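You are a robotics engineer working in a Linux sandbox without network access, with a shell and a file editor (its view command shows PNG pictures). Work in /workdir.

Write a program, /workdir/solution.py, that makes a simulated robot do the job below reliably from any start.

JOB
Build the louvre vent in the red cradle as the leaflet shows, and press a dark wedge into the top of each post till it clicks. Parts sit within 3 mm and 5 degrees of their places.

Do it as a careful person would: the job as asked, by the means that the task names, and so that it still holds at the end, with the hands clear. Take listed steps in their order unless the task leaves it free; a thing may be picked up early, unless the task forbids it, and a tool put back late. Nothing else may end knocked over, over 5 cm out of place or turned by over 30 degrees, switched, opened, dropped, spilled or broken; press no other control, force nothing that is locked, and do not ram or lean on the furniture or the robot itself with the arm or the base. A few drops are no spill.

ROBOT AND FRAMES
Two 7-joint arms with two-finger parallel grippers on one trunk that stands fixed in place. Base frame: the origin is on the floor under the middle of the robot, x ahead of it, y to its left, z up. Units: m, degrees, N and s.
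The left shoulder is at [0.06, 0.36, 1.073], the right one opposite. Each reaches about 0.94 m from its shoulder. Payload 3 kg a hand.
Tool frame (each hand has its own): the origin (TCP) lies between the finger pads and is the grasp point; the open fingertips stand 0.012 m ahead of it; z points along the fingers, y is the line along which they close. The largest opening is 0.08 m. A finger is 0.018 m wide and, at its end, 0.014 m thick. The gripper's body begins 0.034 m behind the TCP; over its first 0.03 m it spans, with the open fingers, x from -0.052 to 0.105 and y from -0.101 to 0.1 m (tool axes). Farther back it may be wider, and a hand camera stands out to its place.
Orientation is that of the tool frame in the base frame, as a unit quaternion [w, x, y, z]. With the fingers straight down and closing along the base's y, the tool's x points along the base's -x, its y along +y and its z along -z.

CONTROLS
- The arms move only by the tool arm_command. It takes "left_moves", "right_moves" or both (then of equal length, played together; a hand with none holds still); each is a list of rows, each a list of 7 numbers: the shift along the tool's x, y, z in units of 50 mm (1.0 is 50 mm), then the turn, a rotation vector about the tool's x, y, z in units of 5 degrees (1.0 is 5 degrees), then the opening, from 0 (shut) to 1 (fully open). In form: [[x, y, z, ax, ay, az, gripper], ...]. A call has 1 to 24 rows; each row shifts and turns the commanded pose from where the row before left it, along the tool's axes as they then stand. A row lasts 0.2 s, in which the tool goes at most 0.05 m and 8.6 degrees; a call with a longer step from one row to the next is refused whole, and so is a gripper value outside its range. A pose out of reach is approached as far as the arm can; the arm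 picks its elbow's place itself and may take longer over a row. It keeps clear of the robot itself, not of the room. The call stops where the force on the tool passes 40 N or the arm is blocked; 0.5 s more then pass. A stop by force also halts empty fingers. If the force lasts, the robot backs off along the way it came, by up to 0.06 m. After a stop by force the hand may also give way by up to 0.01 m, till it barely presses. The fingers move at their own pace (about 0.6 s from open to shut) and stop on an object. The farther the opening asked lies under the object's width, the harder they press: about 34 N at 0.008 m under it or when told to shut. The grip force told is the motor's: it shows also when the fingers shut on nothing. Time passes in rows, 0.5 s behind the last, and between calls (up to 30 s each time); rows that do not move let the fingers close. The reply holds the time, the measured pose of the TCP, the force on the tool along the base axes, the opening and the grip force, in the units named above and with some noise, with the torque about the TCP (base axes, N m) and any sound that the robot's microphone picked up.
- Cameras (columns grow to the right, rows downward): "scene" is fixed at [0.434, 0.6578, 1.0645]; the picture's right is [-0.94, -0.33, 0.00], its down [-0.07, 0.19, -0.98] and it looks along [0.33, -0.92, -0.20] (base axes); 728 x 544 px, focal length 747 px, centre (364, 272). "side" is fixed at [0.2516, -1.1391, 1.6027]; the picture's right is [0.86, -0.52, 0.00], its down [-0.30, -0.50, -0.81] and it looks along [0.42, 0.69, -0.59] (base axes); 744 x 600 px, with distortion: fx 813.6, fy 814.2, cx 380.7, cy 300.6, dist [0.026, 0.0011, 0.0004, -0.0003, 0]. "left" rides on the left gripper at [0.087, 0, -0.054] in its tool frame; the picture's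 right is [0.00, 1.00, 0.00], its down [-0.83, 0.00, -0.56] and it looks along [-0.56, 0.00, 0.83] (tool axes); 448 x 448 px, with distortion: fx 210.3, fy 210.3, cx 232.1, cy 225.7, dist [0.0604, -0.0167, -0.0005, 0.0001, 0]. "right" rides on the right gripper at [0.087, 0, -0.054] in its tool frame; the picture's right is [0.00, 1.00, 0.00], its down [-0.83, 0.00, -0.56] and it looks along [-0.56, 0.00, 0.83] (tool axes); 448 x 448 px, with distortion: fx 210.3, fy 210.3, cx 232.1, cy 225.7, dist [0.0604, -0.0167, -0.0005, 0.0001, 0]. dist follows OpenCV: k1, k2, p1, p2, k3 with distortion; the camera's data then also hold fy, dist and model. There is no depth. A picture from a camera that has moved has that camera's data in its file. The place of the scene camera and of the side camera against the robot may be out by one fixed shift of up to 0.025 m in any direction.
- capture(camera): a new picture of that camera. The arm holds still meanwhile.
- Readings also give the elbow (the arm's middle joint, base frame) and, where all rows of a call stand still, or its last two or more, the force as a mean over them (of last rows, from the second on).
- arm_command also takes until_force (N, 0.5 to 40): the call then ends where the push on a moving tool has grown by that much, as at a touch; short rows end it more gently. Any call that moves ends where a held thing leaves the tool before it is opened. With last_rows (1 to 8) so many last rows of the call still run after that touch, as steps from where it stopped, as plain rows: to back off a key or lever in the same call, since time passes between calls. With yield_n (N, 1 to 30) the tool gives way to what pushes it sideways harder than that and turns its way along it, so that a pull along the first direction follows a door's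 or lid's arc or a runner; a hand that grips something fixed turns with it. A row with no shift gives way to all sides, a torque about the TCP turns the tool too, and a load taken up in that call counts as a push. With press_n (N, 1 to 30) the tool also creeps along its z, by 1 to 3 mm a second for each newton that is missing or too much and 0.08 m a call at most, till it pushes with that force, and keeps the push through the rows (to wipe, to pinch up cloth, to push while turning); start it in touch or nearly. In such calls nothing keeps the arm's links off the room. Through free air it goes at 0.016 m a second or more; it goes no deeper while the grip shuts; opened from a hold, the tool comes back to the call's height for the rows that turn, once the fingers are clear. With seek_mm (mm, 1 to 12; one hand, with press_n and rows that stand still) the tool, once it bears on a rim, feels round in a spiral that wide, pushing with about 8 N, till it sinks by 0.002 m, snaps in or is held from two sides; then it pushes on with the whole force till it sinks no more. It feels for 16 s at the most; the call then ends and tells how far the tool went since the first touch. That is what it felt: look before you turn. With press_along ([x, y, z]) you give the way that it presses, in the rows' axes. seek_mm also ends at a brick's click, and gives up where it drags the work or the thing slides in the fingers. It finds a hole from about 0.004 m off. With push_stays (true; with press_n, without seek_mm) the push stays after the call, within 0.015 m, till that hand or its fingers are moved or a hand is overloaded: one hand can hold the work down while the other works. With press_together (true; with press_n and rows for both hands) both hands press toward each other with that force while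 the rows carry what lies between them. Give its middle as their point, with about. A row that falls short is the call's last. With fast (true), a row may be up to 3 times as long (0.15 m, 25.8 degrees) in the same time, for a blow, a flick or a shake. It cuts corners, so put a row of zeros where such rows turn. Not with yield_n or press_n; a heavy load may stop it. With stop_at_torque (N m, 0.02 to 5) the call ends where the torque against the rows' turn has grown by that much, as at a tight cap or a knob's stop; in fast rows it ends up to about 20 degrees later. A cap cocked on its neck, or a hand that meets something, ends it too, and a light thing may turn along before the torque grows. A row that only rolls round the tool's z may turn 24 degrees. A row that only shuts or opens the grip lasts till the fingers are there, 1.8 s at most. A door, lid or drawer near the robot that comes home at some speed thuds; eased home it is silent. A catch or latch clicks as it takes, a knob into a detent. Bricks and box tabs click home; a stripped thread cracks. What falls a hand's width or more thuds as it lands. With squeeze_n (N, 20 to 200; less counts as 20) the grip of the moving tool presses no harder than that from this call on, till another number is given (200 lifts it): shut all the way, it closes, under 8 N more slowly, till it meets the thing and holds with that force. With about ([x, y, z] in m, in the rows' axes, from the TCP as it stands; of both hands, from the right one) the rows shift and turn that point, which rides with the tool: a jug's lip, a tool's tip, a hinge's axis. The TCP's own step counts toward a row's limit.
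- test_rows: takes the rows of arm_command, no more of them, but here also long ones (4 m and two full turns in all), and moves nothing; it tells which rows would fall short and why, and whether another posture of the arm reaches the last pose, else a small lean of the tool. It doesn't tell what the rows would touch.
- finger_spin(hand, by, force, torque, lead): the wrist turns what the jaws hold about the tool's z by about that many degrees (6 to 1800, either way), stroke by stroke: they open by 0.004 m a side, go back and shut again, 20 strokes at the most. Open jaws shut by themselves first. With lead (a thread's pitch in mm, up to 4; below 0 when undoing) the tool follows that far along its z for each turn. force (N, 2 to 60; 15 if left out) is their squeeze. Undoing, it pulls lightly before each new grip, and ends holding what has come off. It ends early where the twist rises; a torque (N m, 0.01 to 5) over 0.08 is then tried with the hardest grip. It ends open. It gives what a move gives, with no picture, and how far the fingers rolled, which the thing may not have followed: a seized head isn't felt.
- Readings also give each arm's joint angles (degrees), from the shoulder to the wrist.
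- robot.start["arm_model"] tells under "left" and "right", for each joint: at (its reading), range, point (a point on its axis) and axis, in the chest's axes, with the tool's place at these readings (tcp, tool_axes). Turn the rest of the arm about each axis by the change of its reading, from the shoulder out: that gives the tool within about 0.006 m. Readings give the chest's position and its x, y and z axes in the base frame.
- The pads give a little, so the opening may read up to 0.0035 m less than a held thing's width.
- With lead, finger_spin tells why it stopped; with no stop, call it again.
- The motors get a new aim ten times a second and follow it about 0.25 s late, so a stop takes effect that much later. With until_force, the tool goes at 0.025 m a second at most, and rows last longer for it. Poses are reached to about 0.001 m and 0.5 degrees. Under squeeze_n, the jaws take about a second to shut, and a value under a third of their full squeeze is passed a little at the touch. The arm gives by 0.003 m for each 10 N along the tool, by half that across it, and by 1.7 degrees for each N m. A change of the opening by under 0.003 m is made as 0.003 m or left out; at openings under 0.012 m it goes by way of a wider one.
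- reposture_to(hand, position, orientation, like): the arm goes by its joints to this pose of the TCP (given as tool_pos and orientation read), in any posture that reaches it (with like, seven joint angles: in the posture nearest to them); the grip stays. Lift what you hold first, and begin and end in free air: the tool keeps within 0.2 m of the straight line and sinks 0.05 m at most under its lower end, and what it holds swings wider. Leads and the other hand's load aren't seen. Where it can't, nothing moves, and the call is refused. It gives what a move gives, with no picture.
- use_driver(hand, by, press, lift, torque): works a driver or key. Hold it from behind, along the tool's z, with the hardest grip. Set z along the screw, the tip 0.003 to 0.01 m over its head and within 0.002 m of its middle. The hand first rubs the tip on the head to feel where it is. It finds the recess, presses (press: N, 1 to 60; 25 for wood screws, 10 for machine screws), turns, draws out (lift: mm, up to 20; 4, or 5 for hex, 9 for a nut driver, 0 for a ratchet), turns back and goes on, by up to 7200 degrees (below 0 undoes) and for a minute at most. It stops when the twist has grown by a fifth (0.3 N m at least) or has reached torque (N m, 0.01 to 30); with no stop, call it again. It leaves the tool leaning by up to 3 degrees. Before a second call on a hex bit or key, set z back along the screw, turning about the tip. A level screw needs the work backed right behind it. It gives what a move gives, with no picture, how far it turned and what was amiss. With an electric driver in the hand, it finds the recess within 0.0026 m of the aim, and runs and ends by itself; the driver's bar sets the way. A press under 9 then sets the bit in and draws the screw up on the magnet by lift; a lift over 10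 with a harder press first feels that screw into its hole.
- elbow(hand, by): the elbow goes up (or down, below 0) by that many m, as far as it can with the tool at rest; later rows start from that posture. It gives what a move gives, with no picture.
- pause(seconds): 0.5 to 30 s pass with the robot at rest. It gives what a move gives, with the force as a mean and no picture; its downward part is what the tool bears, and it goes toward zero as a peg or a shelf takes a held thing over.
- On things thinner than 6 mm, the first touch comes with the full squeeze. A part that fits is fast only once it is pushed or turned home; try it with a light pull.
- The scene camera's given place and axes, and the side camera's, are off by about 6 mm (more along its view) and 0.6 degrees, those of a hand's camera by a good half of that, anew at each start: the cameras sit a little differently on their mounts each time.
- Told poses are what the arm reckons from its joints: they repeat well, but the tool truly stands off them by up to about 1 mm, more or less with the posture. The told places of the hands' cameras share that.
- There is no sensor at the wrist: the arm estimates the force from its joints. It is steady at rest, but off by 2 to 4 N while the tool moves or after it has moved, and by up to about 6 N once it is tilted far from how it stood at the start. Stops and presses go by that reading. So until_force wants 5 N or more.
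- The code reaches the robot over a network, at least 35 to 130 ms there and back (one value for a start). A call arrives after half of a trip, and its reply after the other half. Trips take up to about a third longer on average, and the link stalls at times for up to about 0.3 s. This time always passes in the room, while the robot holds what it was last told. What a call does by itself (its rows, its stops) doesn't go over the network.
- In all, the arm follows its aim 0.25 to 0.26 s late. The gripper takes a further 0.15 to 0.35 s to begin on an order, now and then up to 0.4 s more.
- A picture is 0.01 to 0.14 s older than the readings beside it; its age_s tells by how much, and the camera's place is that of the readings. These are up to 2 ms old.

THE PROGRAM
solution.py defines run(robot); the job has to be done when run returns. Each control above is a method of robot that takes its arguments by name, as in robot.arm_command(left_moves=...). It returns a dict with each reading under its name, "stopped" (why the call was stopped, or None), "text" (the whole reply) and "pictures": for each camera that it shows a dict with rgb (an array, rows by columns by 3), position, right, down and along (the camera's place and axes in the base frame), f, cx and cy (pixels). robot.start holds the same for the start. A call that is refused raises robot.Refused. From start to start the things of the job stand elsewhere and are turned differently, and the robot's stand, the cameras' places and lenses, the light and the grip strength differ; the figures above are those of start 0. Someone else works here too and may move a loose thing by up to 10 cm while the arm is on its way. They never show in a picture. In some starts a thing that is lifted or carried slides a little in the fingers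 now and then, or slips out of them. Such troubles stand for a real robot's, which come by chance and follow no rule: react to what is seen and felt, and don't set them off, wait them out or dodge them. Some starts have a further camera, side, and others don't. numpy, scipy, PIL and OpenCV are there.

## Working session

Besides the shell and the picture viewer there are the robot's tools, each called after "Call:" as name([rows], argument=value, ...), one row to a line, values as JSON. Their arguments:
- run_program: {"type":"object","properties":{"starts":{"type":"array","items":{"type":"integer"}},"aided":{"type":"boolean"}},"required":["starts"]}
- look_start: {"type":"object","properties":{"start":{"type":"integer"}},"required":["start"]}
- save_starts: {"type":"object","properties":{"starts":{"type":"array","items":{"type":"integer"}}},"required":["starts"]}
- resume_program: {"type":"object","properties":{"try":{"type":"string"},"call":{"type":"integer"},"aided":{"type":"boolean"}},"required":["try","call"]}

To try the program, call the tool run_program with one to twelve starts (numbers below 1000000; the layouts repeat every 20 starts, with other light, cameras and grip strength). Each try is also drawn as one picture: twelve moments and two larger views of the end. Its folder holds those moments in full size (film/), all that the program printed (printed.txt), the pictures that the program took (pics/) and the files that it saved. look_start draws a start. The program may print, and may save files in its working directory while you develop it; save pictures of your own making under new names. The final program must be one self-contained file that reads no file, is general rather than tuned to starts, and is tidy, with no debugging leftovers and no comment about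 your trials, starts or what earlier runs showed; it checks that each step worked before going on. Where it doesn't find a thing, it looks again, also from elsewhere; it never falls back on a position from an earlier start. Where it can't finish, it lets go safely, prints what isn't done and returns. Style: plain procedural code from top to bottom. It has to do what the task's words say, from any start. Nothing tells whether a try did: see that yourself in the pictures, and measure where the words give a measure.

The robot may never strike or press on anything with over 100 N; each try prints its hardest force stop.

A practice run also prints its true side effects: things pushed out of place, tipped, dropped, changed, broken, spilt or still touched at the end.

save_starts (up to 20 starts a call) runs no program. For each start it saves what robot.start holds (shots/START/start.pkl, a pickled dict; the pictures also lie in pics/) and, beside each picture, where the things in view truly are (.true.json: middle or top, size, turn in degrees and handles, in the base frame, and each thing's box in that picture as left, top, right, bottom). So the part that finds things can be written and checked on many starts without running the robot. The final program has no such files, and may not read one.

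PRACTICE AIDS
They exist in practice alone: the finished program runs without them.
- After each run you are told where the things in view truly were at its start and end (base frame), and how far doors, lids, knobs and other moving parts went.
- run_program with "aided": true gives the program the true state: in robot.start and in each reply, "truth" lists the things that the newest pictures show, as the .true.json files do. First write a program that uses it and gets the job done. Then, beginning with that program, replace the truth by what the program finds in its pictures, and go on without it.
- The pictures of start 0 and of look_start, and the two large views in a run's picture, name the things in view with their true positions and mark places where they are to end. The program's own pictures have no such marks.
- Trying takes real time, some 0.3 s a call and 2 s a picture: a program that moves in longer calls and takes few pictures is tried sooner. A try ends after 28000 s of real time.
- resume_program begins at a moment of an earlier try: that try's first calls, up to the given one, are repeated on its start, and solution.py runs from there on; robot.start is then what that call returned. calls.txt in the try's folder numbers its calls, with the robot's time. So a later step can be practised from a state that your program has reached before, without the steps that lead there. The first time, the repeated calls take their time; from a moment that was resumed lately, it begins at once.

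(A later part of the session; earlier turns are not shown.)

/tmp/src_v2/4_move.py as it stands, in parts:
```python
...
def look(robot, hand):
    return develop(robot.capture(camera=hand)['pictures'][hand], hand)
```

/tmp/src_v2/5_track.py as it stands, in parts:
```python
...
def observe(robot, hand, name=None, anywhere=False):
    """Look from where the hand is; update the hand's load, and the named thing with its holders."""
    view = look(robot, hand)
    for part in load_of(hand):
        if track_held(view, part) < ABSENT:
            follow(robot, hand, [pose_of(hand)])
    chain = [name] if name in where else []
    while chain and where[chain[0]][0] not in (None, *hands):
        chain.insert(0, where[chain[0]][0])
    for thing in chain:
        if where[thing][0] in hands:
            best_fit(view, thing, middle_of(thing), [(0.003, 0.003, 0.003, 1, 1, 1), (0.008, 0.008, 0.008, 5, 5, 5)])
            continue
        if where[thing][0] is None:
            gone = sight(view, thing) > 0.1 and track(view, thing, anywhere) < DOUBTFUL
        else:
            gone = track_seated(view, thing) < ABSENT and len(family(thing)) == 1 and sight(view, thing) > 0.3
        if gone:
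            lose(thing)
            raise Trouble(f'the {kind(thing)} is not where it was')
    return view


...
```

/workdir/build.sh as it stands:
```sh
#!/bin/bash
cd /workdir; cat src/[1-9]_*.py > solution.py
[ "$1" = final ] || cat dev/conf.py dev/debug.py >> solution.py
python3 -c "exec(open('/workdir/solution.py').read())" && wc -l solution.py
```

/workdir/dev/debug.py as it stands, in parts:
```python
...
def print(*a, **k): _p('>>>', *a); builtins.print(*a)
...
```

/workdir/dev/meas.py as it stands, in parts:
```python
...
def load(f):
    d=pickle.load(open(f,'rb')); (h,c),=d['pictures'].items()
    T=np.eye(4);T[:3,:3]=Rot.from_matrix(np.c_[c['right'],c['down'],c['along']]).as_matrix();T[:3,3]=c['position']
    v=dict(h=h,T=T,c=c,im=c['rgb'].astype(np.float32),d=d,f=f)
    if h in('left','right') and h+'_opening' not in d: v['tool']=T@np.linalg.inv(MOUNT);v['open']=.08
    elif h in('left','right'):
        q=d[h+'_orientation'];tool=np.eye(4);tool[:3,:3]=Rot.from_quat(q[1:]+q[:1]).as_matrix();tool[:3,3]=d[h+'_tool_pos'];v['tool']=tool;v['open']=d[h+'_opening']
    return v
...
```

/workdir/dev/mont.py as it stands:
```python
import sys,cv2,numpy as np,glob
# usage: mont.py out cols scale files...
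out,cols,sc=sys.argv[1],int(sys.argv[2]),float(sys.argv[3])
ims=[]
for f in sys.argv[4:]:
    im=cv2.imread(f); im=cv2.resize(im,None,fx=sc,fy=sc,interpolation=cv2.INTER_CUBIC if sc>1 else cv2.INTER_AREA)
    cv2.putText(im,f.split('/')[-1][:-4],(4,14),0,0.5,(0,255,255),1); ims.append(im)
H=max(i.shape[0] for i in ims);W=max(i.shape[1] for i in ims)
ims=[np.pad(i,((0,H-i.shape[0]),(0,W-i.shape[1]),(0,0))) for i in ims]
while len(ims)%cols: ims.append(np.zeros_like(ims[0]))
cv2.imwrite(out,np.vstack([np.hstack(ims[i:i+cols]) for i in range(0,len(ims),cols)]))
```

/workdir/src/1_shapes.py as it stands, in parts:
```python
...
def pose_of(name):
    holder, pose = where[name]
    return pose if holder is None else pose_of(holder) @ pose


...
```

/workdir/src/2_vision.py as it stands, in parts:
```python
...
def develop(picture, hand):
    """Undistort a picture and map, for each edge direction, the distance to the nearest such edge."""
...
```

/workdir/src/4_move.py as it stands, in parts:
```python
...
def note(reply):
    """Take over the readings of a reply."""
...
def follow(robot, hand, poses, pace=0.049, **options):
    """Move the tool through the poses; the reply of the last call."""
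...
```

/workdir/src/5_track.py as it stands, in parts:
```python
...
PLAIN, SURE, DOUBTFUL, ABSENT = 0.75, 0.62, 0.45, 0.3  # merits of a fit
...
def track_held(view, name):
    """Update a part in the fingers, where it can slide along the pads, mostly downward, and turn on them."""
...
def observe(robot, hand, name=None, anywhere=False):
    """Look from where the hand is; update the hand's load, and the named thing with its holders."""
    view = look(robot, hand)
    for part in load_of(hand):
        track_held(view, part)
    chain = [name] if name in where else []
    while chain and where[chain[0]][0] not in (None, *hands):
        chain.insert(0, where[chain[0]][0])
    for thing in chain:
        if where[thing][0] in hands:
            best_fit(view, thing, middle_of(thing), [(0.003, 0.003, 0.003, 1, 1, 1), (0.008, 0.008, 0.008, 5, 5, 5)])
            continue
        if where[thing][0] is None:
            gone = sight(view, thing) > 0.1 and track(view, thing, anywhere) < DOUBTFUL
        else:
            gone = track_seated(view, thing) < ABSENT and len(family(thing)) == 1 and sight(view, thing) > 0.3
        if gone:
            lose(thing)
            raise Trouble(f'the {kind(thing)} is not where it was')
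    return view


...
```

Call:
run_program(starts=[27,33], aided=true)

```text
start 27: the program ran to its end; ended at 2 s after 2 calls; force stops 0; side effects: none; picture: runs/012_start27/film.png
truly, at the start (base frame, m): red vent cradle middle [0.744, -0.164, 0.755], turned -166.0 degrees; dark bottom rail middle [0.811, -0.448, 0.762], turned 11.0 degrees; light top rail middle [0.827, -0.531, 0.759], turned 11.0 degrees; pale slat middle [0.75, 0.245, 0.804], turned -43.0 degrees; pale slat middle [0.752, 0.201, 0.804], turned -43.0 degrees; pale slat middle [0.753, 0.157, 0.804], turned -43.0 degrees; pale slat middle [0.755, 0.113, 0.804], turned -43.0 degrees; pale slat middle [0.757, 0.069, 0.804], turned -43.0 degrees; tenoned post middle [0.67, 0.244, 0.812], turned -88.0 degrees; tenoned post middle [0.677, 0.064, 0.812], turned -88.0 degrees; dark wedge middle [0.673, 0.179, 0.773], turned -88.0 degrees; dark wedge middle [0.674, 0.129, 0.773], turned -88.0 degrees; slat rack middle [0.714, 0.156, 0.754], turned -88.0 degrees; orange work shirt middle [0.723, 0.53, 0.751], its own corners (two of the hem, then the upper outer ends) [[0.881, 0.575, 0.748], [0.881, 0.483, 0.75], [0.778, 0.43, 0.75], [0.778, 0.63, 0.75]], the middle of its top edge [0.906, 0.53, 0.742], 29% lying open
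truly, at the end (base frame, m): red vent cradle middle [0.744, -0.164, 0.755], turned -166.0 degrees; dark bottom rail middle [0.811, -0.448, 0.762], turned 11.0 degrees; light top rail middle [0.827, -0.531, 0.759], turned 11.0 degrees; pale slat middle [0.75, 0.245, 0.804], turned -43.0 degrees; pale slat middle [0.752, 0.201, 0.804], turned -43.0 degrees; pale slat middle [0.753, 0.157, 0.804], turned -43.0 degrees; pale slat middle [0.755, 0.113, 0.804], turned -43.0 degrees; pale slat middle [0.757, 0.069, 0.804], turned -43.0 degrees; tenoned post middle [0.67, 0.244, 0.812], turned -88.0 degrees; tenoned post middle [0.677, 0.064, 0.812], turned -88.0 degrees; dark wedge middle [0.673, 0.179, 0.773], turned -88.0 degrees; dark wedge middle [0.674, 0.129, 0.773], turned -88.0 degrees; slat rack middle [0.714, 0.156, 0.754], turned -88.0 degrees; orange work shirt middle [0.723, 0.53, 0.751], its own corners (two of the hem, then the upper outer ends) [[0.881, 0.575, 0.748], [0.881, 0.483, 0.75], [0.778, 0.43, 0.75], [0.778, 0.63, 0.75]], the middle of its top edge [0.906, 0.53, 0.742], 29% lying open; vent rail board middle [0.819, -0.49, 0.744], turned -79.0 degrees
Traceback (most recent call last):
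  File "solution.py", line 1494, in run
    try: _run(_Robot(robot))
         ~~~~^^^^^^^^^^^^^^^
  File "solution.py", line 1386, in run
    survey(robot)
    ~~~~~~^^^^^^^
  File "solution.py", line 1110, in survey
    view = look(robot, hand)
  File "solution.py", line 1416, in g
    r = f(*a, **k)
  File "solution.py", line 953, in look
    return develop(note(robot.capture(camera=hand))['pictures'][hand], hand)
                   ~~~~^^^^^^^^^^^^^^^^^^^^^^^^^^^^
  File "solution.py", line 816, in note
    w, x, y, z = reply[hand + '_orientation']
                 ~~~~~^^^^^^^^^^^^^^^^^^^^^^^
KeyError: 'left_orientation'

start 33: the program ran to its end; ended at 2 s after 2 calls; force stops 0; side effects: none; picture: runs/012_start33/film.png
truly, at the start (base frame, m): red vent cradle middle [0.732, -0.148, 0.755], turned 22.0 degrees; dark bottom rail middle [0.832, -0.417, 0.762], turned 179.0 degrees; light top rail middle [0.765, -0.536, 0.757], turned -14.0 degrees; pale slat middle [0.769, 0.26, 0.804], turned -42.0 degrees; pale slat middle [0.771, 0.216, 0.804], turned -42.0 degrees; pale slat middle [0.773, 0.172, 0.804], turned -42.0 degrees; pale slat middle [0.776, 0.128, 0.804], turned -42.0 degrees; pale slat middle [0.778, 0.084, 0.804], turned -42.0 degrees; tenoned post middle [0.577, 0.241, 0.753], turned 36.0 degrees; tenoned post middle [0.698, 0.078, 0.812], turned -87.0 degrees; dark wedge middle [0.692, 0.193, 0.773], turned -87.0 degrees; dark wedge middle [0.695, 0.143, 0.773], turned -87.0 degrees; slat rack middle [0.734, 0.17, 0.754], turned -87.0 degrees; orange work shirt middle [0.723, 0.53, 0.751], its own corners (two of the hem, then the upper outer ends) [[0.881, 0.575, 0.748], [0.881, 0.483, 0.75], [0.778, 0.43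, 0.75], [0.778, 0.63, 0.75]], the middle of its top edge [0.906, 0.53, 0.742], 29% lying open
truly, at the end (base frame, m): red vent cradle middle [0.732, -0.148, 0.755], turned 22.0 degrees; dark bottom rail middle [0.832, -0.417, 0.762], turned 179.0 degrees; light top rail middle [0.765, -0.536, 0.757], turned -14.0 degrees; pale slat middle [0.769, 0.26, 0.804], turned -42.0 degrees; pale slat middle [0.771, 0.216, 0.804], turned -42.0 degrees; pale slat middle [0.773, 0.172, 0.804], turned -42.0 degrees; pale slat middle [0.776, 0.128, 0.804], turned -42.0 degrees; pale slat middle [0.778, 0.084, 0.804], turned -42.0 degrees; tenoned post middle [0.577, 0.241, 0.753], turned 36.0 degrees; tenoned post middle [0.698, 0.078, 0.812], turned -87.0 degrees; dark wedge middle [0.692, 0.193, 0.773], turned -87.0 degrees; dark wedge middle [0.695, 0.143, 0.773], turned -87.0 degrees; slat rack middle [0.734, 0.17, 0.754], turned -87.0 degrees; vent rail board middle [0.759, -0.442, 0.744], turned -98.0 degrees; orange work shirt middle [0.723, 0.53, 0.751], its own corners (two of the hem, then the upper outer ends) [[0.881, 0.575, 0.748], [0.881, 0.483, 0.75], [0.778, 0.43, 0.75], [0.778, 0.63, 0.75]], the middle of its top edge [0.906, 0.53, 0.742], 29% lying open
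Traceback (most recent call last):
  File "solution.py", line 1494, in run
    try: _run(_Robot(robot))
         ~~~~^^^^^^^^^^^^^^^
  File "solution.py", line 1386, in run
    survey(robot)
    ~~~~~~^^^^^^^
  File "solution.py", line 1110, in survey
    view = look(robot, hand)
  File "solution.py", line 1416, in g
    r = f(*a, **k)
  File "solution.py", line 953, in look
    return develop(note(robot.capture(camera=hand))['pictures'][hand], hand)
                   ~~~~^^^^^^^^^^^^^^^^^^^^^^^^^^^^
  File "solution.py", line 816, in note
    w, x, y, z = reply[hand + '_orientation']
                 ~~~~~^^^^^^^^^^^^^^^^^^^^^^^
KeyError: 'left_orientation'
```

```bash
cd /workdir && python3 - <<'E'
p='src/4_move.py';s=open(p).read()
s=s.replace("develop(note(robot.capture(camera=hand))['pictures'][hand], hand)","develop(robot.capture(camera=hand)['pictures'][hand], hand)")
open(p,'w').write(s)
p='src/5_track.py';s=open(p).read()
s=s.replace('''        track_held(view, part)
''','''        if track_held(view, part) < ABSENT:
            follow(robot, hand, [pose_of(hand)])
''')
open(p,'w').write(s)
E
./build.sh
```

```text
1499 solution.py
```

Call:
run_program(starts=[27,33,29,34], aided=true)

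```text
start 27: the program ran to its end; ended at 411 s after 185 calls; force stops 0; side effects: none; picture: runs/013_start27/film.png
truly, at the start (base frame, m): red vent cradle middle [0.744, -0.164, 0.755], turned -166.0 degrees; dark bottom rail middle [0.811, -0.448, 0.762], turned 11.0 degrees; light top rail middle [0.827, -0.531, 0.759], turned 11.0 degrees; pale slat middle [0.75, 0.245, 0.804], turned -43.0 degrees; pale slat middle [0.752, 0.201, 0.804], turned -43.0 degrees; pale slat middle [0.753, 0.157, 0.804], turned -43.0 degrees; pale slat middle [0.755, 0.113, 0.804], turned -43.0 degrees; pale slat middle [0.757, 0.069, 0.804], turned -43.0 degrees; tenoned post middle [0.67, 0.244, 0.812], turned -88.0 degrees; tenoned post middle [0.677, 0.064, 0.812], turned -88.0 degrees; dark wedge middle [0.673, 0.179, 0.773], turned -88.0 degrees; dark wedge middle [0.674, 0.129, 0.773], turned -88.0 degrees; slat rack middle [0.714, 0.156, 0.754], turned -88.0 degrees; orange work shirt middle [0.723, 0.53, 0.751], its own corners (two of the hem, then the upper outer ends) [[0.881, 0.575, 0.748], [0.881, 0.483, 0.75], [0.778, 0.43, 0.75], [0.778, 0.63, 0.75]], the middle of its top edge [0.906, 0.53, 0.742], 29% lying open
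truly, at the end (base frame, m): red vent cradle middle [0.744, -0.164, 0.755], turned -166.0 degrees; dark bottom rail middle [0.744, -0.165, 0.773], turned 14.0 degrees; light top rail middle [0.827, -0.531, 0.759], turned 11.0 degrees; pale slat middle [0.777, -0.157, 0.825], turned 59.0 degrees; pale slat middle [0.743, -0.164, 0.825], turned 59.0 degrees; pale slat middle [0.81, -0.148, 0.825], turned -121.0 degrees; pale slat middle [0.85, -0.001, 0.743], turned 28.0 degrees; pale slat middle [0.711, -0.173, 0.825], turned -121.0 degrees; tenoned post middle [0.67, 0.244, 0.812], turned -88.0 degrees; tenoned post middle [0.676, 0.064, 0.812], turned -88.0 degrees; dark wedge middle [0.672, 0.179, 0.773], turned -88.0 degrees; dark wedge middle [0.674, 0.129, 0.773], turned -88.0 degrees; orange work shirt middle [0.723, 0.53, 0.751], its own corners (two of the hem, then the upper outer ends) [[0.881, 0.575, 0.748], [0.881, 0.483, 0.75], [0.778, 0.43, 0.75], [0.778, 0.63, 0.75]], the middle of its top edge [0.906, 0.53, 0.742], 29% lying open
the slat has slipped out of the fingers
the slat has slipped out of the fingers
no arm can bring the slat to its seat
no arm can bring the slat to its seat
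no arm can bring the slat to its seat
no arm can bring the slat to its seat
no arm can bring the slat to its seat
no arm can bring the slat to its seat
no arm can bring the slat to its seat
no arm can bring the slat to its seat
no arm can bring the slat to its seat
Not done, because the slat does not come to sit: slat on bottom rail, post on bottom rail, top rail on bottom rail, wedge on top rail

start 33: the program ran to its end; ended at 633 s after 323 calls; force stops 0; side effects: none; picture: runs/013_start33/film.png
truly, at the start (base frame, m): red vent cradle middle [0.732, -0.148, 0.755], turned 22.0 degrees; dark bottom rail middle [0.832, -0.417, 0.762], turned 179.0 degrees; light top rail middle [0.765, -0.536, 0.757], turned -14.0 degrees; pale slat middle [0.769, 0.26, 0.804], turned -42.0 degrees; pale slat middle [0.771, 0.216, 0.804], turned -42.0 degrees; pale slat middle [0.773, 0.172, 0.804], turned -42.0 degrees; pale slat middle [0.776, 0.128, 0.804], turned -42.0 degrees; pale slat middle [0.778, 0.084, 0.804], turned -42.0 degrees; tenoned post middle [0.577, 0.241, 0.753], turned 36.0 degrees; tenoned post middle [0.698, 0.078, 0.812], turned -87.0 degrees; dark wedge middle [0.692, 0.193, 0.773], turned -87.0 degrees; dark wedge middle [0.695, 0.143, 0.773], turned -87.0 degrees; slat rack middle [0.734, 0.17, 0.754], turned -87.0 degrees; orange work shirt middle [0.723, 0.53, 0.751], its own corners (two of the hem, then the upper outer ends) [[0.881, 0.575, 0.748], [0.881, 0.483, 0.75], [0.778, 0.43, 0.75], [0.778, 0.63, 0.75]], the middle of its top edge [0.906, 0.53, 0.742], 29% lying open
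truly, at the end (base frame, m): red vent cradle middle [0.732, -0.148, 0.755], turned 22.0 degrees; dark bottom rail middle [0.732, -0.148, 0.773], turned -158.0 degrees; light top rail middle [0.732, -0.148, 0.876], turned 22.0 degrees; pale slat middle [0.795, -0.123, 0.825], turned -113.0 degrees; pale slat middle [0.732, -0.148, 0.825], turned 67.0 degrees; pale slat middle [0.7, -0.161, 0.825], turned 67.0 degrees; pale slat middle [0.669, -0.173, 0.825], turned 67.0 degrees; pale slat middle [0.763, -0.136, 0.825], turned -113.0 degrees; tenoned post middle [0.627, -0.19, 0.829], turned 22.0 degrees; tenoned post middle [0.837, -0.106, 0.829], turned -158.0 degrees; dark wedge middle [0.627, -0.19, 0.892], turned 22.0 degrees; dark wedge middle [0.837, -0.106, 0.892], turned -158.0 degrees; orange work shirt middle [0.723, 0.53, 0.751], its own corners (two of the hem, then the upper outer ends) [[0.881, 0.575, 0.748], [0.881, 0.483, 0.75], [0.778, 0.43, 0.75], [0.778, 0.63, 0.75]], the middle of its top edge [0.906, 0.53, 0.742], 29% lying open; vent rail board middle [0.76, -0.441, 0.744], turned -98.0 degrees
truly, parts that move: brown spares carton left bottom flap turns from 90 (shut) to 0 (open) degrees: 0 at the start, 0 to 0 on the way, 0 at the end; brown spares carton front bottom flap turns from 90 (shut) to 0 (open) degrees: 0 at the start, 0 to 0 on the way, 0 at the end
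the post has slipped out of the fingers
the wedge has slipped out of the fingers
the wedge is not to be found
The vent is built.

start 29: the program ran to its end; ended at 456 s after 210 calls; force stops 0; side effects: none; picture: runs/013_start29/film.png
truly, at the start (base frame, m): red vent cradle middle [0.717, -0.081, 0.755], turned -85.0 degrees; dark bottom rail middle [0.76, -0.319, 0.76], turned 16.0 degrees; light top rail middle [0.726, -0.465, 0.759], turned -20.0 degrees; pale slat middle [0.774, 0.31, 0.804], turned -47.0 degrees; pale slat middle [0.773, 0.266, 0.804], turned -47.0 degrees; pale slat middle [0.771, 0.222, 0.804], turned -47.0 degrees; pale slat middle [0.769, 0.178, 0.804], turned -47.0 degrees; pale slat middle [0.767, 0.134, 0.804], turned -47.0 degrees; tenoned post middle [0.695, 0.316, 0.812], turned -92.0 degrees; tenoned post middle [0.687, 0.136, 0.812], turned -92.0 degrees; dark wedge middle [0.692, 0.251, 0.773], turned -92.0 degrees; dark wedge middle [0.69, 0.201, 0.773], turned -92.0 degrees; slat rack middle [0.731, 0.224, 0.754], turned -92.0 degrees; vent rail board middle [0.724, -0.413, 0.744], turned -87.0 degrees
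truly, at the end (base frame, m): red vent cradle middle [0.717, -0.081, 0.755], turned -85.0 degrees; dark bottom rail middle [0.717, -0.081, 0.773], turned 95.0 degrees; light top rail middle [0.726, -0.465, 0.759], turned -20.0 degrees; pale slat middle [0.723, -0.149, 0.825], turned -40.0 degrees; pale slat middle [0.717, -0.081, 0.825], turned 140.0 degrees; pale slat middle [0.713, -0.048, 0.825], turned -40.0 degrees; pale slat middle [0.743, 0.21, 0.789], turned 146.0 degrees; pale slat middle [0.72, -0.115, 0.825], turned -40.0 degrees; tenoned post middle [0.694, 0.316, 0.812], turned -92.0 degrees; tenoned post middle [0.687, 0.136, 0.812], turned -92.0 degrees; dark wedge middle [0.691, 0.251, 0.773], turned -93.0 degrees; dark wedge middle [0.689, 0.201, 0.773], turned -92.0 degrees; vent rail board middle [0.724, -0.413, 0.744], turned -87.0 degrees; orange work shirt middle [0.723, 0.58, 0.751], its own corners (two of the hem, then the upper outer ends) [[0.881, 0.625, 0.748], [0.881, 0.533, 0.75], [0.778, 0.48, 0.75], [0.778, 0.68, 0.75]], the middle of its top edge [0.906, 0.58, 0.742], 29% lying open
the slat has slipped out of the fingers
the slat has slipped out of the fingers
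the slat has slipped out of the fingers
no arm can bring the slat to its seat
no arm can bring the slat to its seat
no arm can bring the slat to its seat
no arm can bring the slat to its seat
no arm can bring the slat to its seat
no arm can bring the slat to its seat
no arm can bring the slat to its seat
no arm can bring the slat to its seat
Not done, because the slat does not come to sit: slat on bottom rail, post on bottom rail, top rail on bottom rail, wedge on top rail

start 34: the program ran to its end; ended at 421 s after 190 calls; force stops 0; side effects: none; picture: runs/013_start34/film.png
truly, at the start (base frame, m): red vent cradle middle [0.776, -0.124, 0.755], turned 167.0 degrees; dark bottom rail middle [0.781, -0.373, 0.762], turned -14.0 degrees; light top rail middle [0.76, -0.455, 0.759], turned -14.0 degrees; pale slat middle [0.769, 0.295, 0.804], turned -48.0 degrees; pale slat middle [0.766, 0.251, 0.804], turned -48.0 degrees; pale slat middle [0.764, 0.208, 0.804], turned -48.0 degrees; pale slat middle [0.762, 0.164, 0.804], turned -48.0 degrees; pale slat middle [0.759, 0.12, 0.804], turned -48.0 degrees; tenoned post middle [0.689, 0.302, 0.812], turned -93.0 degrees; tenoned post middle [0.679, 0.122, 0.812], turned -93.0 degrees; dark wedge middle [0.685, 0.237, 0.773], turned -93.0 degrees; dark wedge middle [0.683, 0.187, 0.773], turned -93.0 degrees
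truly, at the end (base frame, m): red vent cradle middle [0.776, -0.124, 0.755], turned 167.0 degrees; dark bottom rail middle [0.776, -0.125, 0.773], turned -13.0 degrees; light top rail middle [0.76, -0.455, 0.759], turned -14.0 degrees; pale slat middle [0.812, -0.073, 0.77], turned -36.0 degrees; pale slat middle [0.643, -0.035, 0.769], turned 8.0 degrees; pale slat middle [0.763, 0.206, 0.804], turned -48.0 degrees; pale slat middle [0.815, 0.162, 0.763], turned -60.0 degrees; pale slat middle [0.842, -0.14, 0.825], turned 31.0 degrees; tenoned post middle [0.689, 0.301, 0.812], turned -93.0 degrees; tenoned post middle [0.68, 0.122, 0.812], turned -93.0 degrees; dark wedge middle [0.686, 0.237, 0.773], turned -93.0 degrees; dark wedge middle [0.683, 0.187, 0.773], turned -93.0 degrees; orange work shirt middle [0.723, 0.58, 0.751], its own corners (two of the hem, then the upper outer ends) [[0.881, 0.625, 0.748], [0.881, 0.533, 0.75], [0.778, 0.48, 0.75], [0.778, 0.68, 0.75]], the middle of its top edge [0.906, 0.58, 0.742], 29% lying open
truly, parts that move: brown spares carton back bottom flap turns from 90 (shut) to 0 (open) degrees: 0 at the start, 0 to 0 on the way, 0 at the end
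the slat has slipped out of the fingers
the slat has slipped out of the fingers
the slat has slipped out of the fingers
the slat has slipped out of the fingers
the left arm fell short
the left arm fell short
the left arm fell short
the left arm fell short
the left arm fell short
the left arm fell short
the left arm fell short
Not done, because the slat does not come to sit: slat on bottom rail, post on bottom rail, top rail on bottom rail, wedge on top rail
```

```bash
cd /workdir && for s in 27 33 29 34; do echo "== $s"; grep -E "TESTDROP|FIND|locate|confirm|PICK|>>>" runs/013_start$s/log.txt | awk '/TESTDROP/{f=1} f' | cut -c1-130 | head -32; done
```

```text
== 27
>>> TESTDROP ['slat 4'] [0.7727, -0.001, 0.943]
>>> the slat has slipped out of the fingers
FIND 70 slat 4
     locate slat 4 0.87 None
     confirm 0.94 [0.8750 -0.0492 0.7423|27.4 -111.9 -112.0]
PICK 75 t=154 slat 3 right w40 lean 28 x0 z104 [0.7531 0.1572 0.7484|-0.1 -0.1 -43.5]
PICK 92 t=191 slat 1 left w40 lean -28 x0 z104 [0.7494 0.2453 0.7488|0.1 0.1 -43.2]
PICK 109 t=230 slat 2 left w40 lean -28 x0 z104 [0.7506 0.2003 0.7504|0.2 -1.6 -44.5]
>>> no arm can bring the slat to its seat
FIND 127 slat 4
     locate slat 4 0.72 None
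     confirm 0.85 [0.8746 -0.0489 0.7434|27.4 -111.7 -112.2]
>>> no arm can bring the slat to its seat
FIND 135 slat 4
     locate slat 4 0.80 None
     confirm 0.86 [0.8236 0.0486 0.7438|88.2 21.5 21.6]
>>> no arm can bring the slat to its seat
FIND 143 slat 4
     locate slat 4 0.86 None
     confirm 0.92 [0.8249 0.0478 0.7430|88.1 21.4 21.4]
>>> no arm can bring the slat to its seat
FIND 149 slat 4
     locate slat 4 0.83 None
     confirm 0.90 [0.8238 0.0470 0.7434|88.3 21.5 21.3]
>>> no arm can bring the slat to its seat
FIND 155 slat 4
     locate slat 4 0.82 None
     confirm 0.94 [0.8755 -0.0504 0.7422|27.3 -112.1 -112.0]
>>> no arm can bring the slat to its seat
FIND 161 slat 4
     locate slat 4 0.79 None
     confirm 0.91 [0.8743 -0.0487 0.7441|27.1 -111.7 -112.2]
== 33
>>> TESTDROP ['post 1'] [0.726, -0.0491, 1.0446]
>>> the post has slipped out of the fingers
FIND 127 post 1
     locate post 1 0.80 None
     confirm 0.80 [0.6184 0.0261 0.7535|26.2 87.5 -24.2]
PICK 132 t=264 post 2 right w22 lean -12 x0 z115 [0.6971 0.0785 0.7511|-0.2 0.1 -87.0]
PICK 148 t=295 post 1 left w44 lean -90 x-13 z50 [0.6184 0.0261 0.7535|26.2 87.5 -24.2]
PICK 151 t=303 post 1 left w44 lean -90 x13 z50 [0.7148 -0.0346 0.7517|-24.0 -86.6 -26.1]
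PICK 161 t=324 post 1 right w44 lean 0 x0 z94 [0.6296 -0.0001 1.0075|0.3 0.1 104.9]
PICK 178 t=355 top rail right w44 lean 0 x0 z18 [0.7656 -0.5350 0.7452|-0.8 -14.7 165.4]
PICK 182 t=362 top rail right w44 lean 0 x0 z18 [0.7727 -0.5889 0.7393|0.1 -0.2 176.4]
PICK 199 t=385 wedge 2 right w20 lean -12 x0 z32 [0.6939 0.1443 0.7564|0.1 0.1 -87.0]
PICK 215 t=412 wedge 1 left w20 lean -12 x0 z32 [0.6910 0.1947 0.7565|-0.1 -0.0 -87.1]
>>> TESTDROP ['wedge 1'] [0.6899, 0.1928, 0.8187]
>>> the wedge has slipped out of the fingers
FIND 228 wedge 1
     locate wedge 1 0.51 None
     confirm 0.36 [1.1160 0.7362 0.7402|52.2 21.9 -126.0]
     locate wedge 1 0.55 rack
     locate wedge 1 0.49 None
     confirm 0.49 [1.1279 0.6749 0.7404|-66.1 66.8 70.6]
     locate wedge 1 0.58 rack
     locate wedge 1 0.49 None
     confirm 0.49 [1.1285 0.6763 0.7405|-67.7 65.8 72.2]
     locate wedge 1 0.42 top rail
     locate wedge 1 0.48 None
     confirm 0.38 [0.5473 0.4462 0.7409|121.8 2.9 -129.8]
     locate wedge 1 0.70 rack
     locate wedge 1 0.49 None
     confirm 0.49 [1.1138 0.7364 0.7401|49.7 24.2 -120.0]
     locate wedge 1 0.69 rack
     locate wedge 1 0.46 None
== 29
>>> TESTDROP ['slat 5'] [0.7681, 0.1348, 1.0013]
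>>> the slat has slipped out of the fingers
FIND 60 slat 5
     locate slat 5 0.81 rack
PICK 63 t=142 slat 5 right w40 lean -20 x0 z104 [0.7676 0.1365 0.7462|2.8 -0.5 -47.0]
>>> TESTDROP ['slat 5'] [0.7512, 0.0503, 1.0012]
>>> the slat has slipped out of the fingers
FIND 73 slat 5
     locate slat 5 0.77 None
     confirm 0.85 [0.7857 0.0516 0.7592|50.6 79.4 -50.1]
PICK 78 t=184 slat 5 left w6 lean -105 x-15 z41 [0.7857 0.0516 0.7592|50.6 79.4 -50.1]
PICK 88 t=204 slat 5 right w40 lean 0 x0 z104 [0.6296 0.0003 0.9992|-0.5 -0.1 -74.7]
PICK 105 t=232 slat 2 left w40 lean -20 x0 z104 [0.7726 0.2681 0.7483|0.1 -0.0 -46.9]
PICK 123 t=285 slat 4 left w40 lean 0 x0 z104 [0.7688 0.1781 0.7484|-0.1 -0.1 -46.8]
>>> TESTDROP ['slat 4'] [0.7693, 0.1796, 0.9219]
>>> the slat has slipped out of the fingers
FIND 132 slat 4
     locate slat 4 0.53 None
     confirm 0.31 [0.7858 0.1788 0.7852|11.2 -97.1 -76.7]
     locate slat 4 0.80 None
     confirm 0.92 [0.7076 0.2528 0.7889|38.1 84.2 -38.2]
PICK 140 t=323 slat 3 left w40 lean 0 x0 z104 [0.7710 0.2247 0.7481|0.1 0.1 -47.0]
>>> no arm can bring the slat to its seat
FIND 162 slat 4
     locate slat 4 0.78 None
     confirm 0.79 [0.7788 0.1694 0.7883|-97.8 48.9 101.3]
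>>> no arm can bring the slat to its seat
FIND 168 slat 4
     locate slat 4 0.77 None
     confirm 0.87 [0.7075 0.2525 0.7877|38.2 84.1 -37.6]
>>> no arm can bring the slat to its seat
FIND 174 slat 4
== 34
>>> TESTDROP ['slat 5'] [0.7611, 0.1205, 0.9567]
>>> the slat has slipped out of the fingers
FIND 43 slat 5
     locate slat 5 0.87 None
     confirm 0.96 [0.7061 0.2046 0.7885|47.1 81.4 -46.3]
PICK 48 t=108 slat 4 right w40 lean 28 x0 z104 [0.7628 0.1638 0.7482|-0.0 -0.1 -48.0]
>>> TESTDROP ['slat 4'] [0.7609, 0.1633, 0.9187]
>>> the slat has slipped out of the fingers
FIND 59 slat 4
     locate slat 4 0.66 None
     confirm 0.58 [0.7836 0.1107 0.7503|54.9 103.8 103.2]
     locate slat 4 0.64 None
     confirm 0.69 [0.8602 0.1887 0.7449|67.2 -29.1 -62.2]
PICK 69 t=160 slat 5 left w6 lean 105 x15 z11 [0.7613 0.1095 0.7874|-46.2 -80.6 -47.0]
PICK 80 t=185 slat 5 right w6 lean -12 x0 z105 [0.6288 0.0002 0.9890|-0.2 -0.1 104.5]
PICK 99 t=233 slat 1 left w40 lean -12 x0 z104 [0.7706 0.2948 0.7477|-0.1 -0.0 -48.3]
>>> TESTDROP ['slat 1'] [0.7584, 0.2218, 1.0003]
>>> the slat has slipped out of the fingers
FIND 109 slat 1
     locate slat 1 0.91 None
     confirm 0.98 [0.6398 0.2914 0.7880|23.3 87.8 -22.9]
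PICK 113 t=271 slat 1 left w6 lean -44 x0 z105 [0.7355 0.2373 0.7880|-22.9 -87.9 -23.3]
PICK 133 t=329 slat 1 right w40 lean -12 x0 z104 [0.7432 -0.1155 0.7689|0.3 0.6 -148.3]
>>> TESTDROP ['slat 1'] [0.7426, -0.1178, 0.9514]
>>> the slat has slipped out of the fingers
FIND 143 slat 1
     locate slat 1 0.65 None
     confirm 0.84 [0.8440 -0.0359 0.7486|58.8 -29.0 -27.3]
PICK 148 t=367 slat 2 left w40 lean -12 x0 z104 [0.7680 0.2504 0.7480|0.0 -0.2 -48.3]
>>> the left arm fell short
>>> the left arm fell short
>>> the left arm fell short
```

```bash
cd /workdir && grep -A12 "PICK 148" runs/013_start34/log.txt | cut -c1-170; python3 dev/mont.py /tmp/a.png 2 0.75 runs/013_start29/v16[3-7].jpg runs/013_start34/v14[4-7].jpg; ls runs/013_start29/v16[3-7].jpg runs/013_start34/v14[4-7].jpg
```

```text
PICK 148 t=367 slat 2 left w40 lean -12 x0 z104 [0.7680 0.2504 0.7480|0.0 -0.2 -48.3]
    travel 149 left [0.768 0.25  0.911] q [144.3, -84.9, -90.4, 69.9, -73.5, 94.1, -103.8] est [   0.659   69.074 -135.813]
   look 150 left t=376 faint 17
     fit rack        0.84 (e0.84 c0.83 L2811) d [-0.7 -1.3  0.5] mm [-0.2 -0.1  0.2] deg
     discover rack left 0.84 [0.7243 0.2095 0.7394|-0.2 0.1 -93.1]
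     fit slat 2      0.85 (e0.88 c0.81 L296) d [0. 0. 0.] mm [-0.1 -0.  -0. ] deg
    follow 152 left err [ 0.1  0.  -0.7] [0.2 0.3 0.1] F [-1.9  1.  -0.1] o 0.0619 
    fingers left 0 -> 0.0401 30.8 [-1.9  1.  -0.2]
INSERT 154 t=386 slat 2 ('bottom rail', 0)
    follow 155 left err [ 19.1 115.8  -0.9] [  2.3   0.5 -25.5] F [ 0.   0.7 -1.2] o 0.0401 
    follow 156 left err [ 18.8 115.1  -1.1] [  2.4   0.4 -25.4] F [ 0.   0.8 -1.2] o 0.0401 
>>> the left arm fell short
INSERT 158 t=391 slat 2 ('bottom rail', 0)
runs/013_start29/v164.jpg
runs/013_start29/v166.jpg
runs/013_start34/v145.jpg
```

View /tmp/a.png

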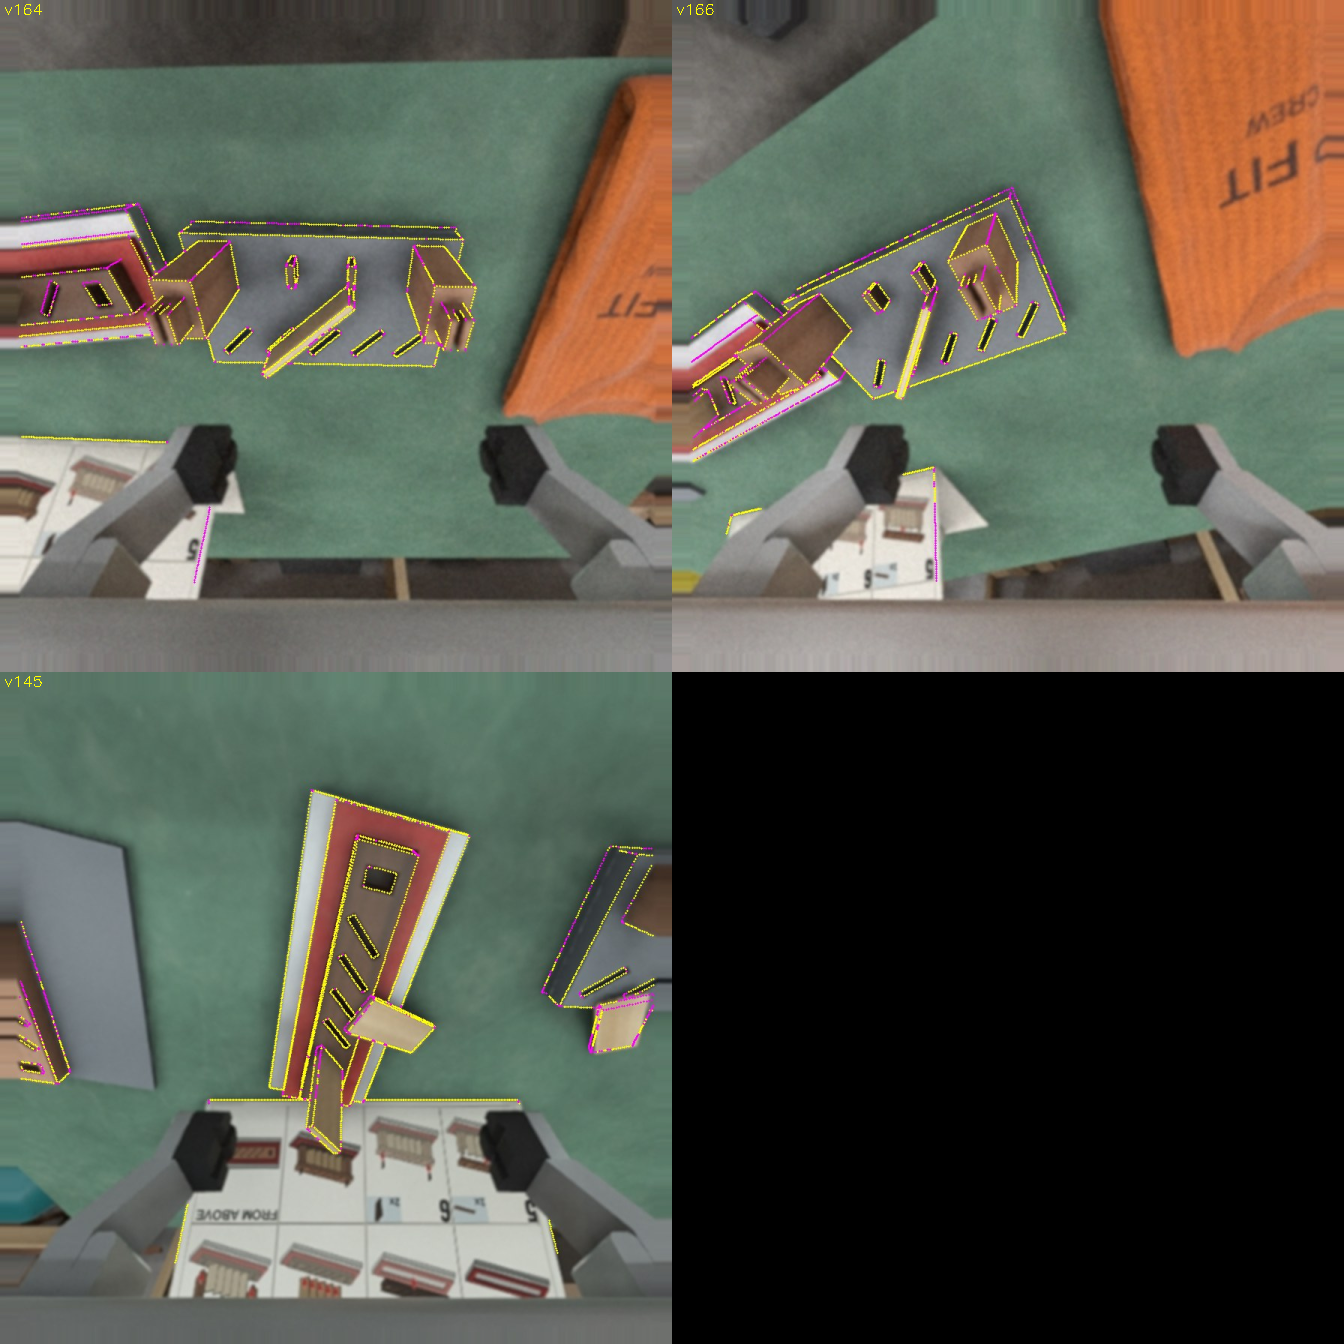

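```bash
cd /workdir && grep -E "travel [0-9]+ left|PICK|INSERT" runs/013_start34/log.txt | sed -n '8,40p' | cut -c1-135; python3 - <<'E'
import pickle
s=pickle.load(open('/workdir/shots/0/start.pkl','rb'));print(s['arm_model']['left']['range'])
E
grep -h "travel" runs/011*/log.txt | awk '{h=$3; i=index($0," q ["); s=substr($0,i+4); split(s,a,/[],]/); if (a[1]>90||a[1]<-90||a[3]>80||a[3]<-80) print h, substr(s,1,index(s,"]"))}' | sort | awk 'NR%6==0' | head -20
```

```text
PICK 34 t=77 slat 5 right w40 lean -28 x0 z104 [0.7602 0.1202 0.7483|0.0 -0.1 -48.2]
INSERT 40 t=90 slat 5 ('bottom rail', 4)
    travel 45 left [0.721 0.121 0.97 ] q [-7.8, 38.5, 36.1, 85.5, -24.1, 64.1, 33.1] est [ 0.625 60.981 20.076]
    travel 47 left [0.694 0.287 0.969] q [-31.0, 27.6, 42.1, 104.6, -21.7, 55.8, -5.0] est [  0.559  53.189 -18.884]
PICK 48 t=108 slat 4 right w40 lean 28 x0 z104 [0.7628 0.1638 0.7482|-0.0 -0.1 -48.0]
    travel 49 left [0.47 0.45 1.08] q [-47.5, -27.1, 32.2, 140.5, 15.9, 63.6, -25.5] est [  0.395  61.712 -12.549]
INSERT 56 t=132 slat 4 ('bottom rail', 4)
    travel 62 left [0.721 0.163 0.969] q [-11.1, 35.5, 34.4, 89.7, -21.9, 61.9, 29.3] est [ 0.612 59.285 16.913]
    travel 64 left [0.74  0.282 0.969] q [-24.4, 35.1, 38.0, 92.0, -23.8, 60.9, -5.2] est [  0.604  57.701 -19.123]
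    travel 66 left [0.721 0.293 0.969] q [-26.6, 31.8, 38.3, 97.2, -22.8, 59.1, -5.2] est [  0.586  56.16  -18.559]
    travel 68 left [0.74  0.165 0.969] q [-10.4, 38.7, 34.5, 84.5, -23.1, 64.1, 28.7] est [ 0.628 61.157 16.249]
PICK 69 t=160 slat 5 left w6 lean 105 x15 z11 [0.7613 0.1095 0.7874|-46.2 -80.6 -47.0]
    travel 70 left [0.756 0.119 0.903] q [4.0, 59.3, 33.4, 56.1, -36.8, 85.5, -25.8] est [  0.693  80.074 -35.838]
    travel 79 left [0.628 0.006 1.   ] q [-48.9, 97.0, 87.2, 118.3, 62.1, 15.1, 21.1] est [ 0.498 87.122 27.036]
PICK 80 t=185 slat 5 right w6 lean -12 x0 z105 [0.6288 0.0002 0.9890|-0.2 -0.1 104.5]
INSERT 87 t=196 slat 5 ('bottom rail', 4)
    travel 88 left [0.47 0.45 1.08] q [-138.6, 34.6, 131.8, 139.4, -27.3, 67.6, 9.6] est [  0.396  61.523 -12.78 ]
PICK 99 t=233 slat 1 left w40 lean -12 x0 z104 [0.7706 0.2948 0.7477|-0.1 -0.0 -48.3]
    travel 101 left [0.771 0.295 0.91 ] q [-33.1, 62.5, 59.3, 71.9, -41.3, 78.4, -115.5] est [   0.66    70.242 -138.721]
INSERT 106 t=254 slat 1 ('bottom rail', 0)
    travel 110 left [0.718 0.223 0.976] q [7.4, 26.8, 5.2, 95.5, -3.0, 57.8, 13.7] est [ 0.595 57.745 11.998]
    travel 112 left [0.648 0.264 0.976] q [4.6, 14.3, 4.9, 114.6, -1.3, 51.2, 9.9] est [ 0.52  51.283  8.812]
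PICK 113 t=271 slat 1 left w6 lean -44 x0 z105 [0.7355 0.2373 0.7880|-22.9 -87.9 -23.3]
    travel 114 left [0.644 0.289 0.911] q [-8.6, 17.1, 18.7, 125.7, 118.9, 11.2, 42.2] est [ 0.442 17.072 66.374]
INSERT 121 t=291 slat 1 ('bottom rail', 1)
    travel 123 left [ 0.744 -0.117  1.001] q [68.4, 72.4, -63.6, 48.8, 18.2, 63.0, 70.0] est [ 0.708 68.698 88.961]
PICK 133 t=329 slat 1 right w40 lean -12 x0 z104 [0.7432 -0.1155 0.7689|0.3 0.6 -148.3]
    travel 134 left [0.47 0.45 1.08] q [126.6, 28.4, -142.7, 139.9, 18.6, 64.8, -27.8] est [  0.397  62.097 -12.511]
INSERT 140 t=348 slat 1 ('bottom rail', 3)
    travel 147 left [0.74  0.056 0.977] q [163.7, -74.2, -95.3, 66.8, -73.5, 91.5, 25.0] est [ 0.666 67.572 -0.848]
PICK 148 t=367 slat 2 left w40 lean -12 x0 z104 [0.7680 0.2504 0.7480|0.0 -0.2 -48.3]
    travel 149 left [0.768 0.25  0.911] q [144.3, -84.9, -90.4, 69.9, -73.5, 94.1, -103.8] est [   0.659   69.074 -135.813]
INSERT 154 t=386 slat 2 ('bottom rail', 0)
[[-164.0, 164.0], [-99.0, 99.0], [-164.0, 164.0], [6.0, 174.0], [-164.0, 164.0], [-33.0, 179.0], [-209.0, 119.0]]
right -143.7, 31.8, 136.2, 139.8, -23.8, 66.1, 7.3]
```

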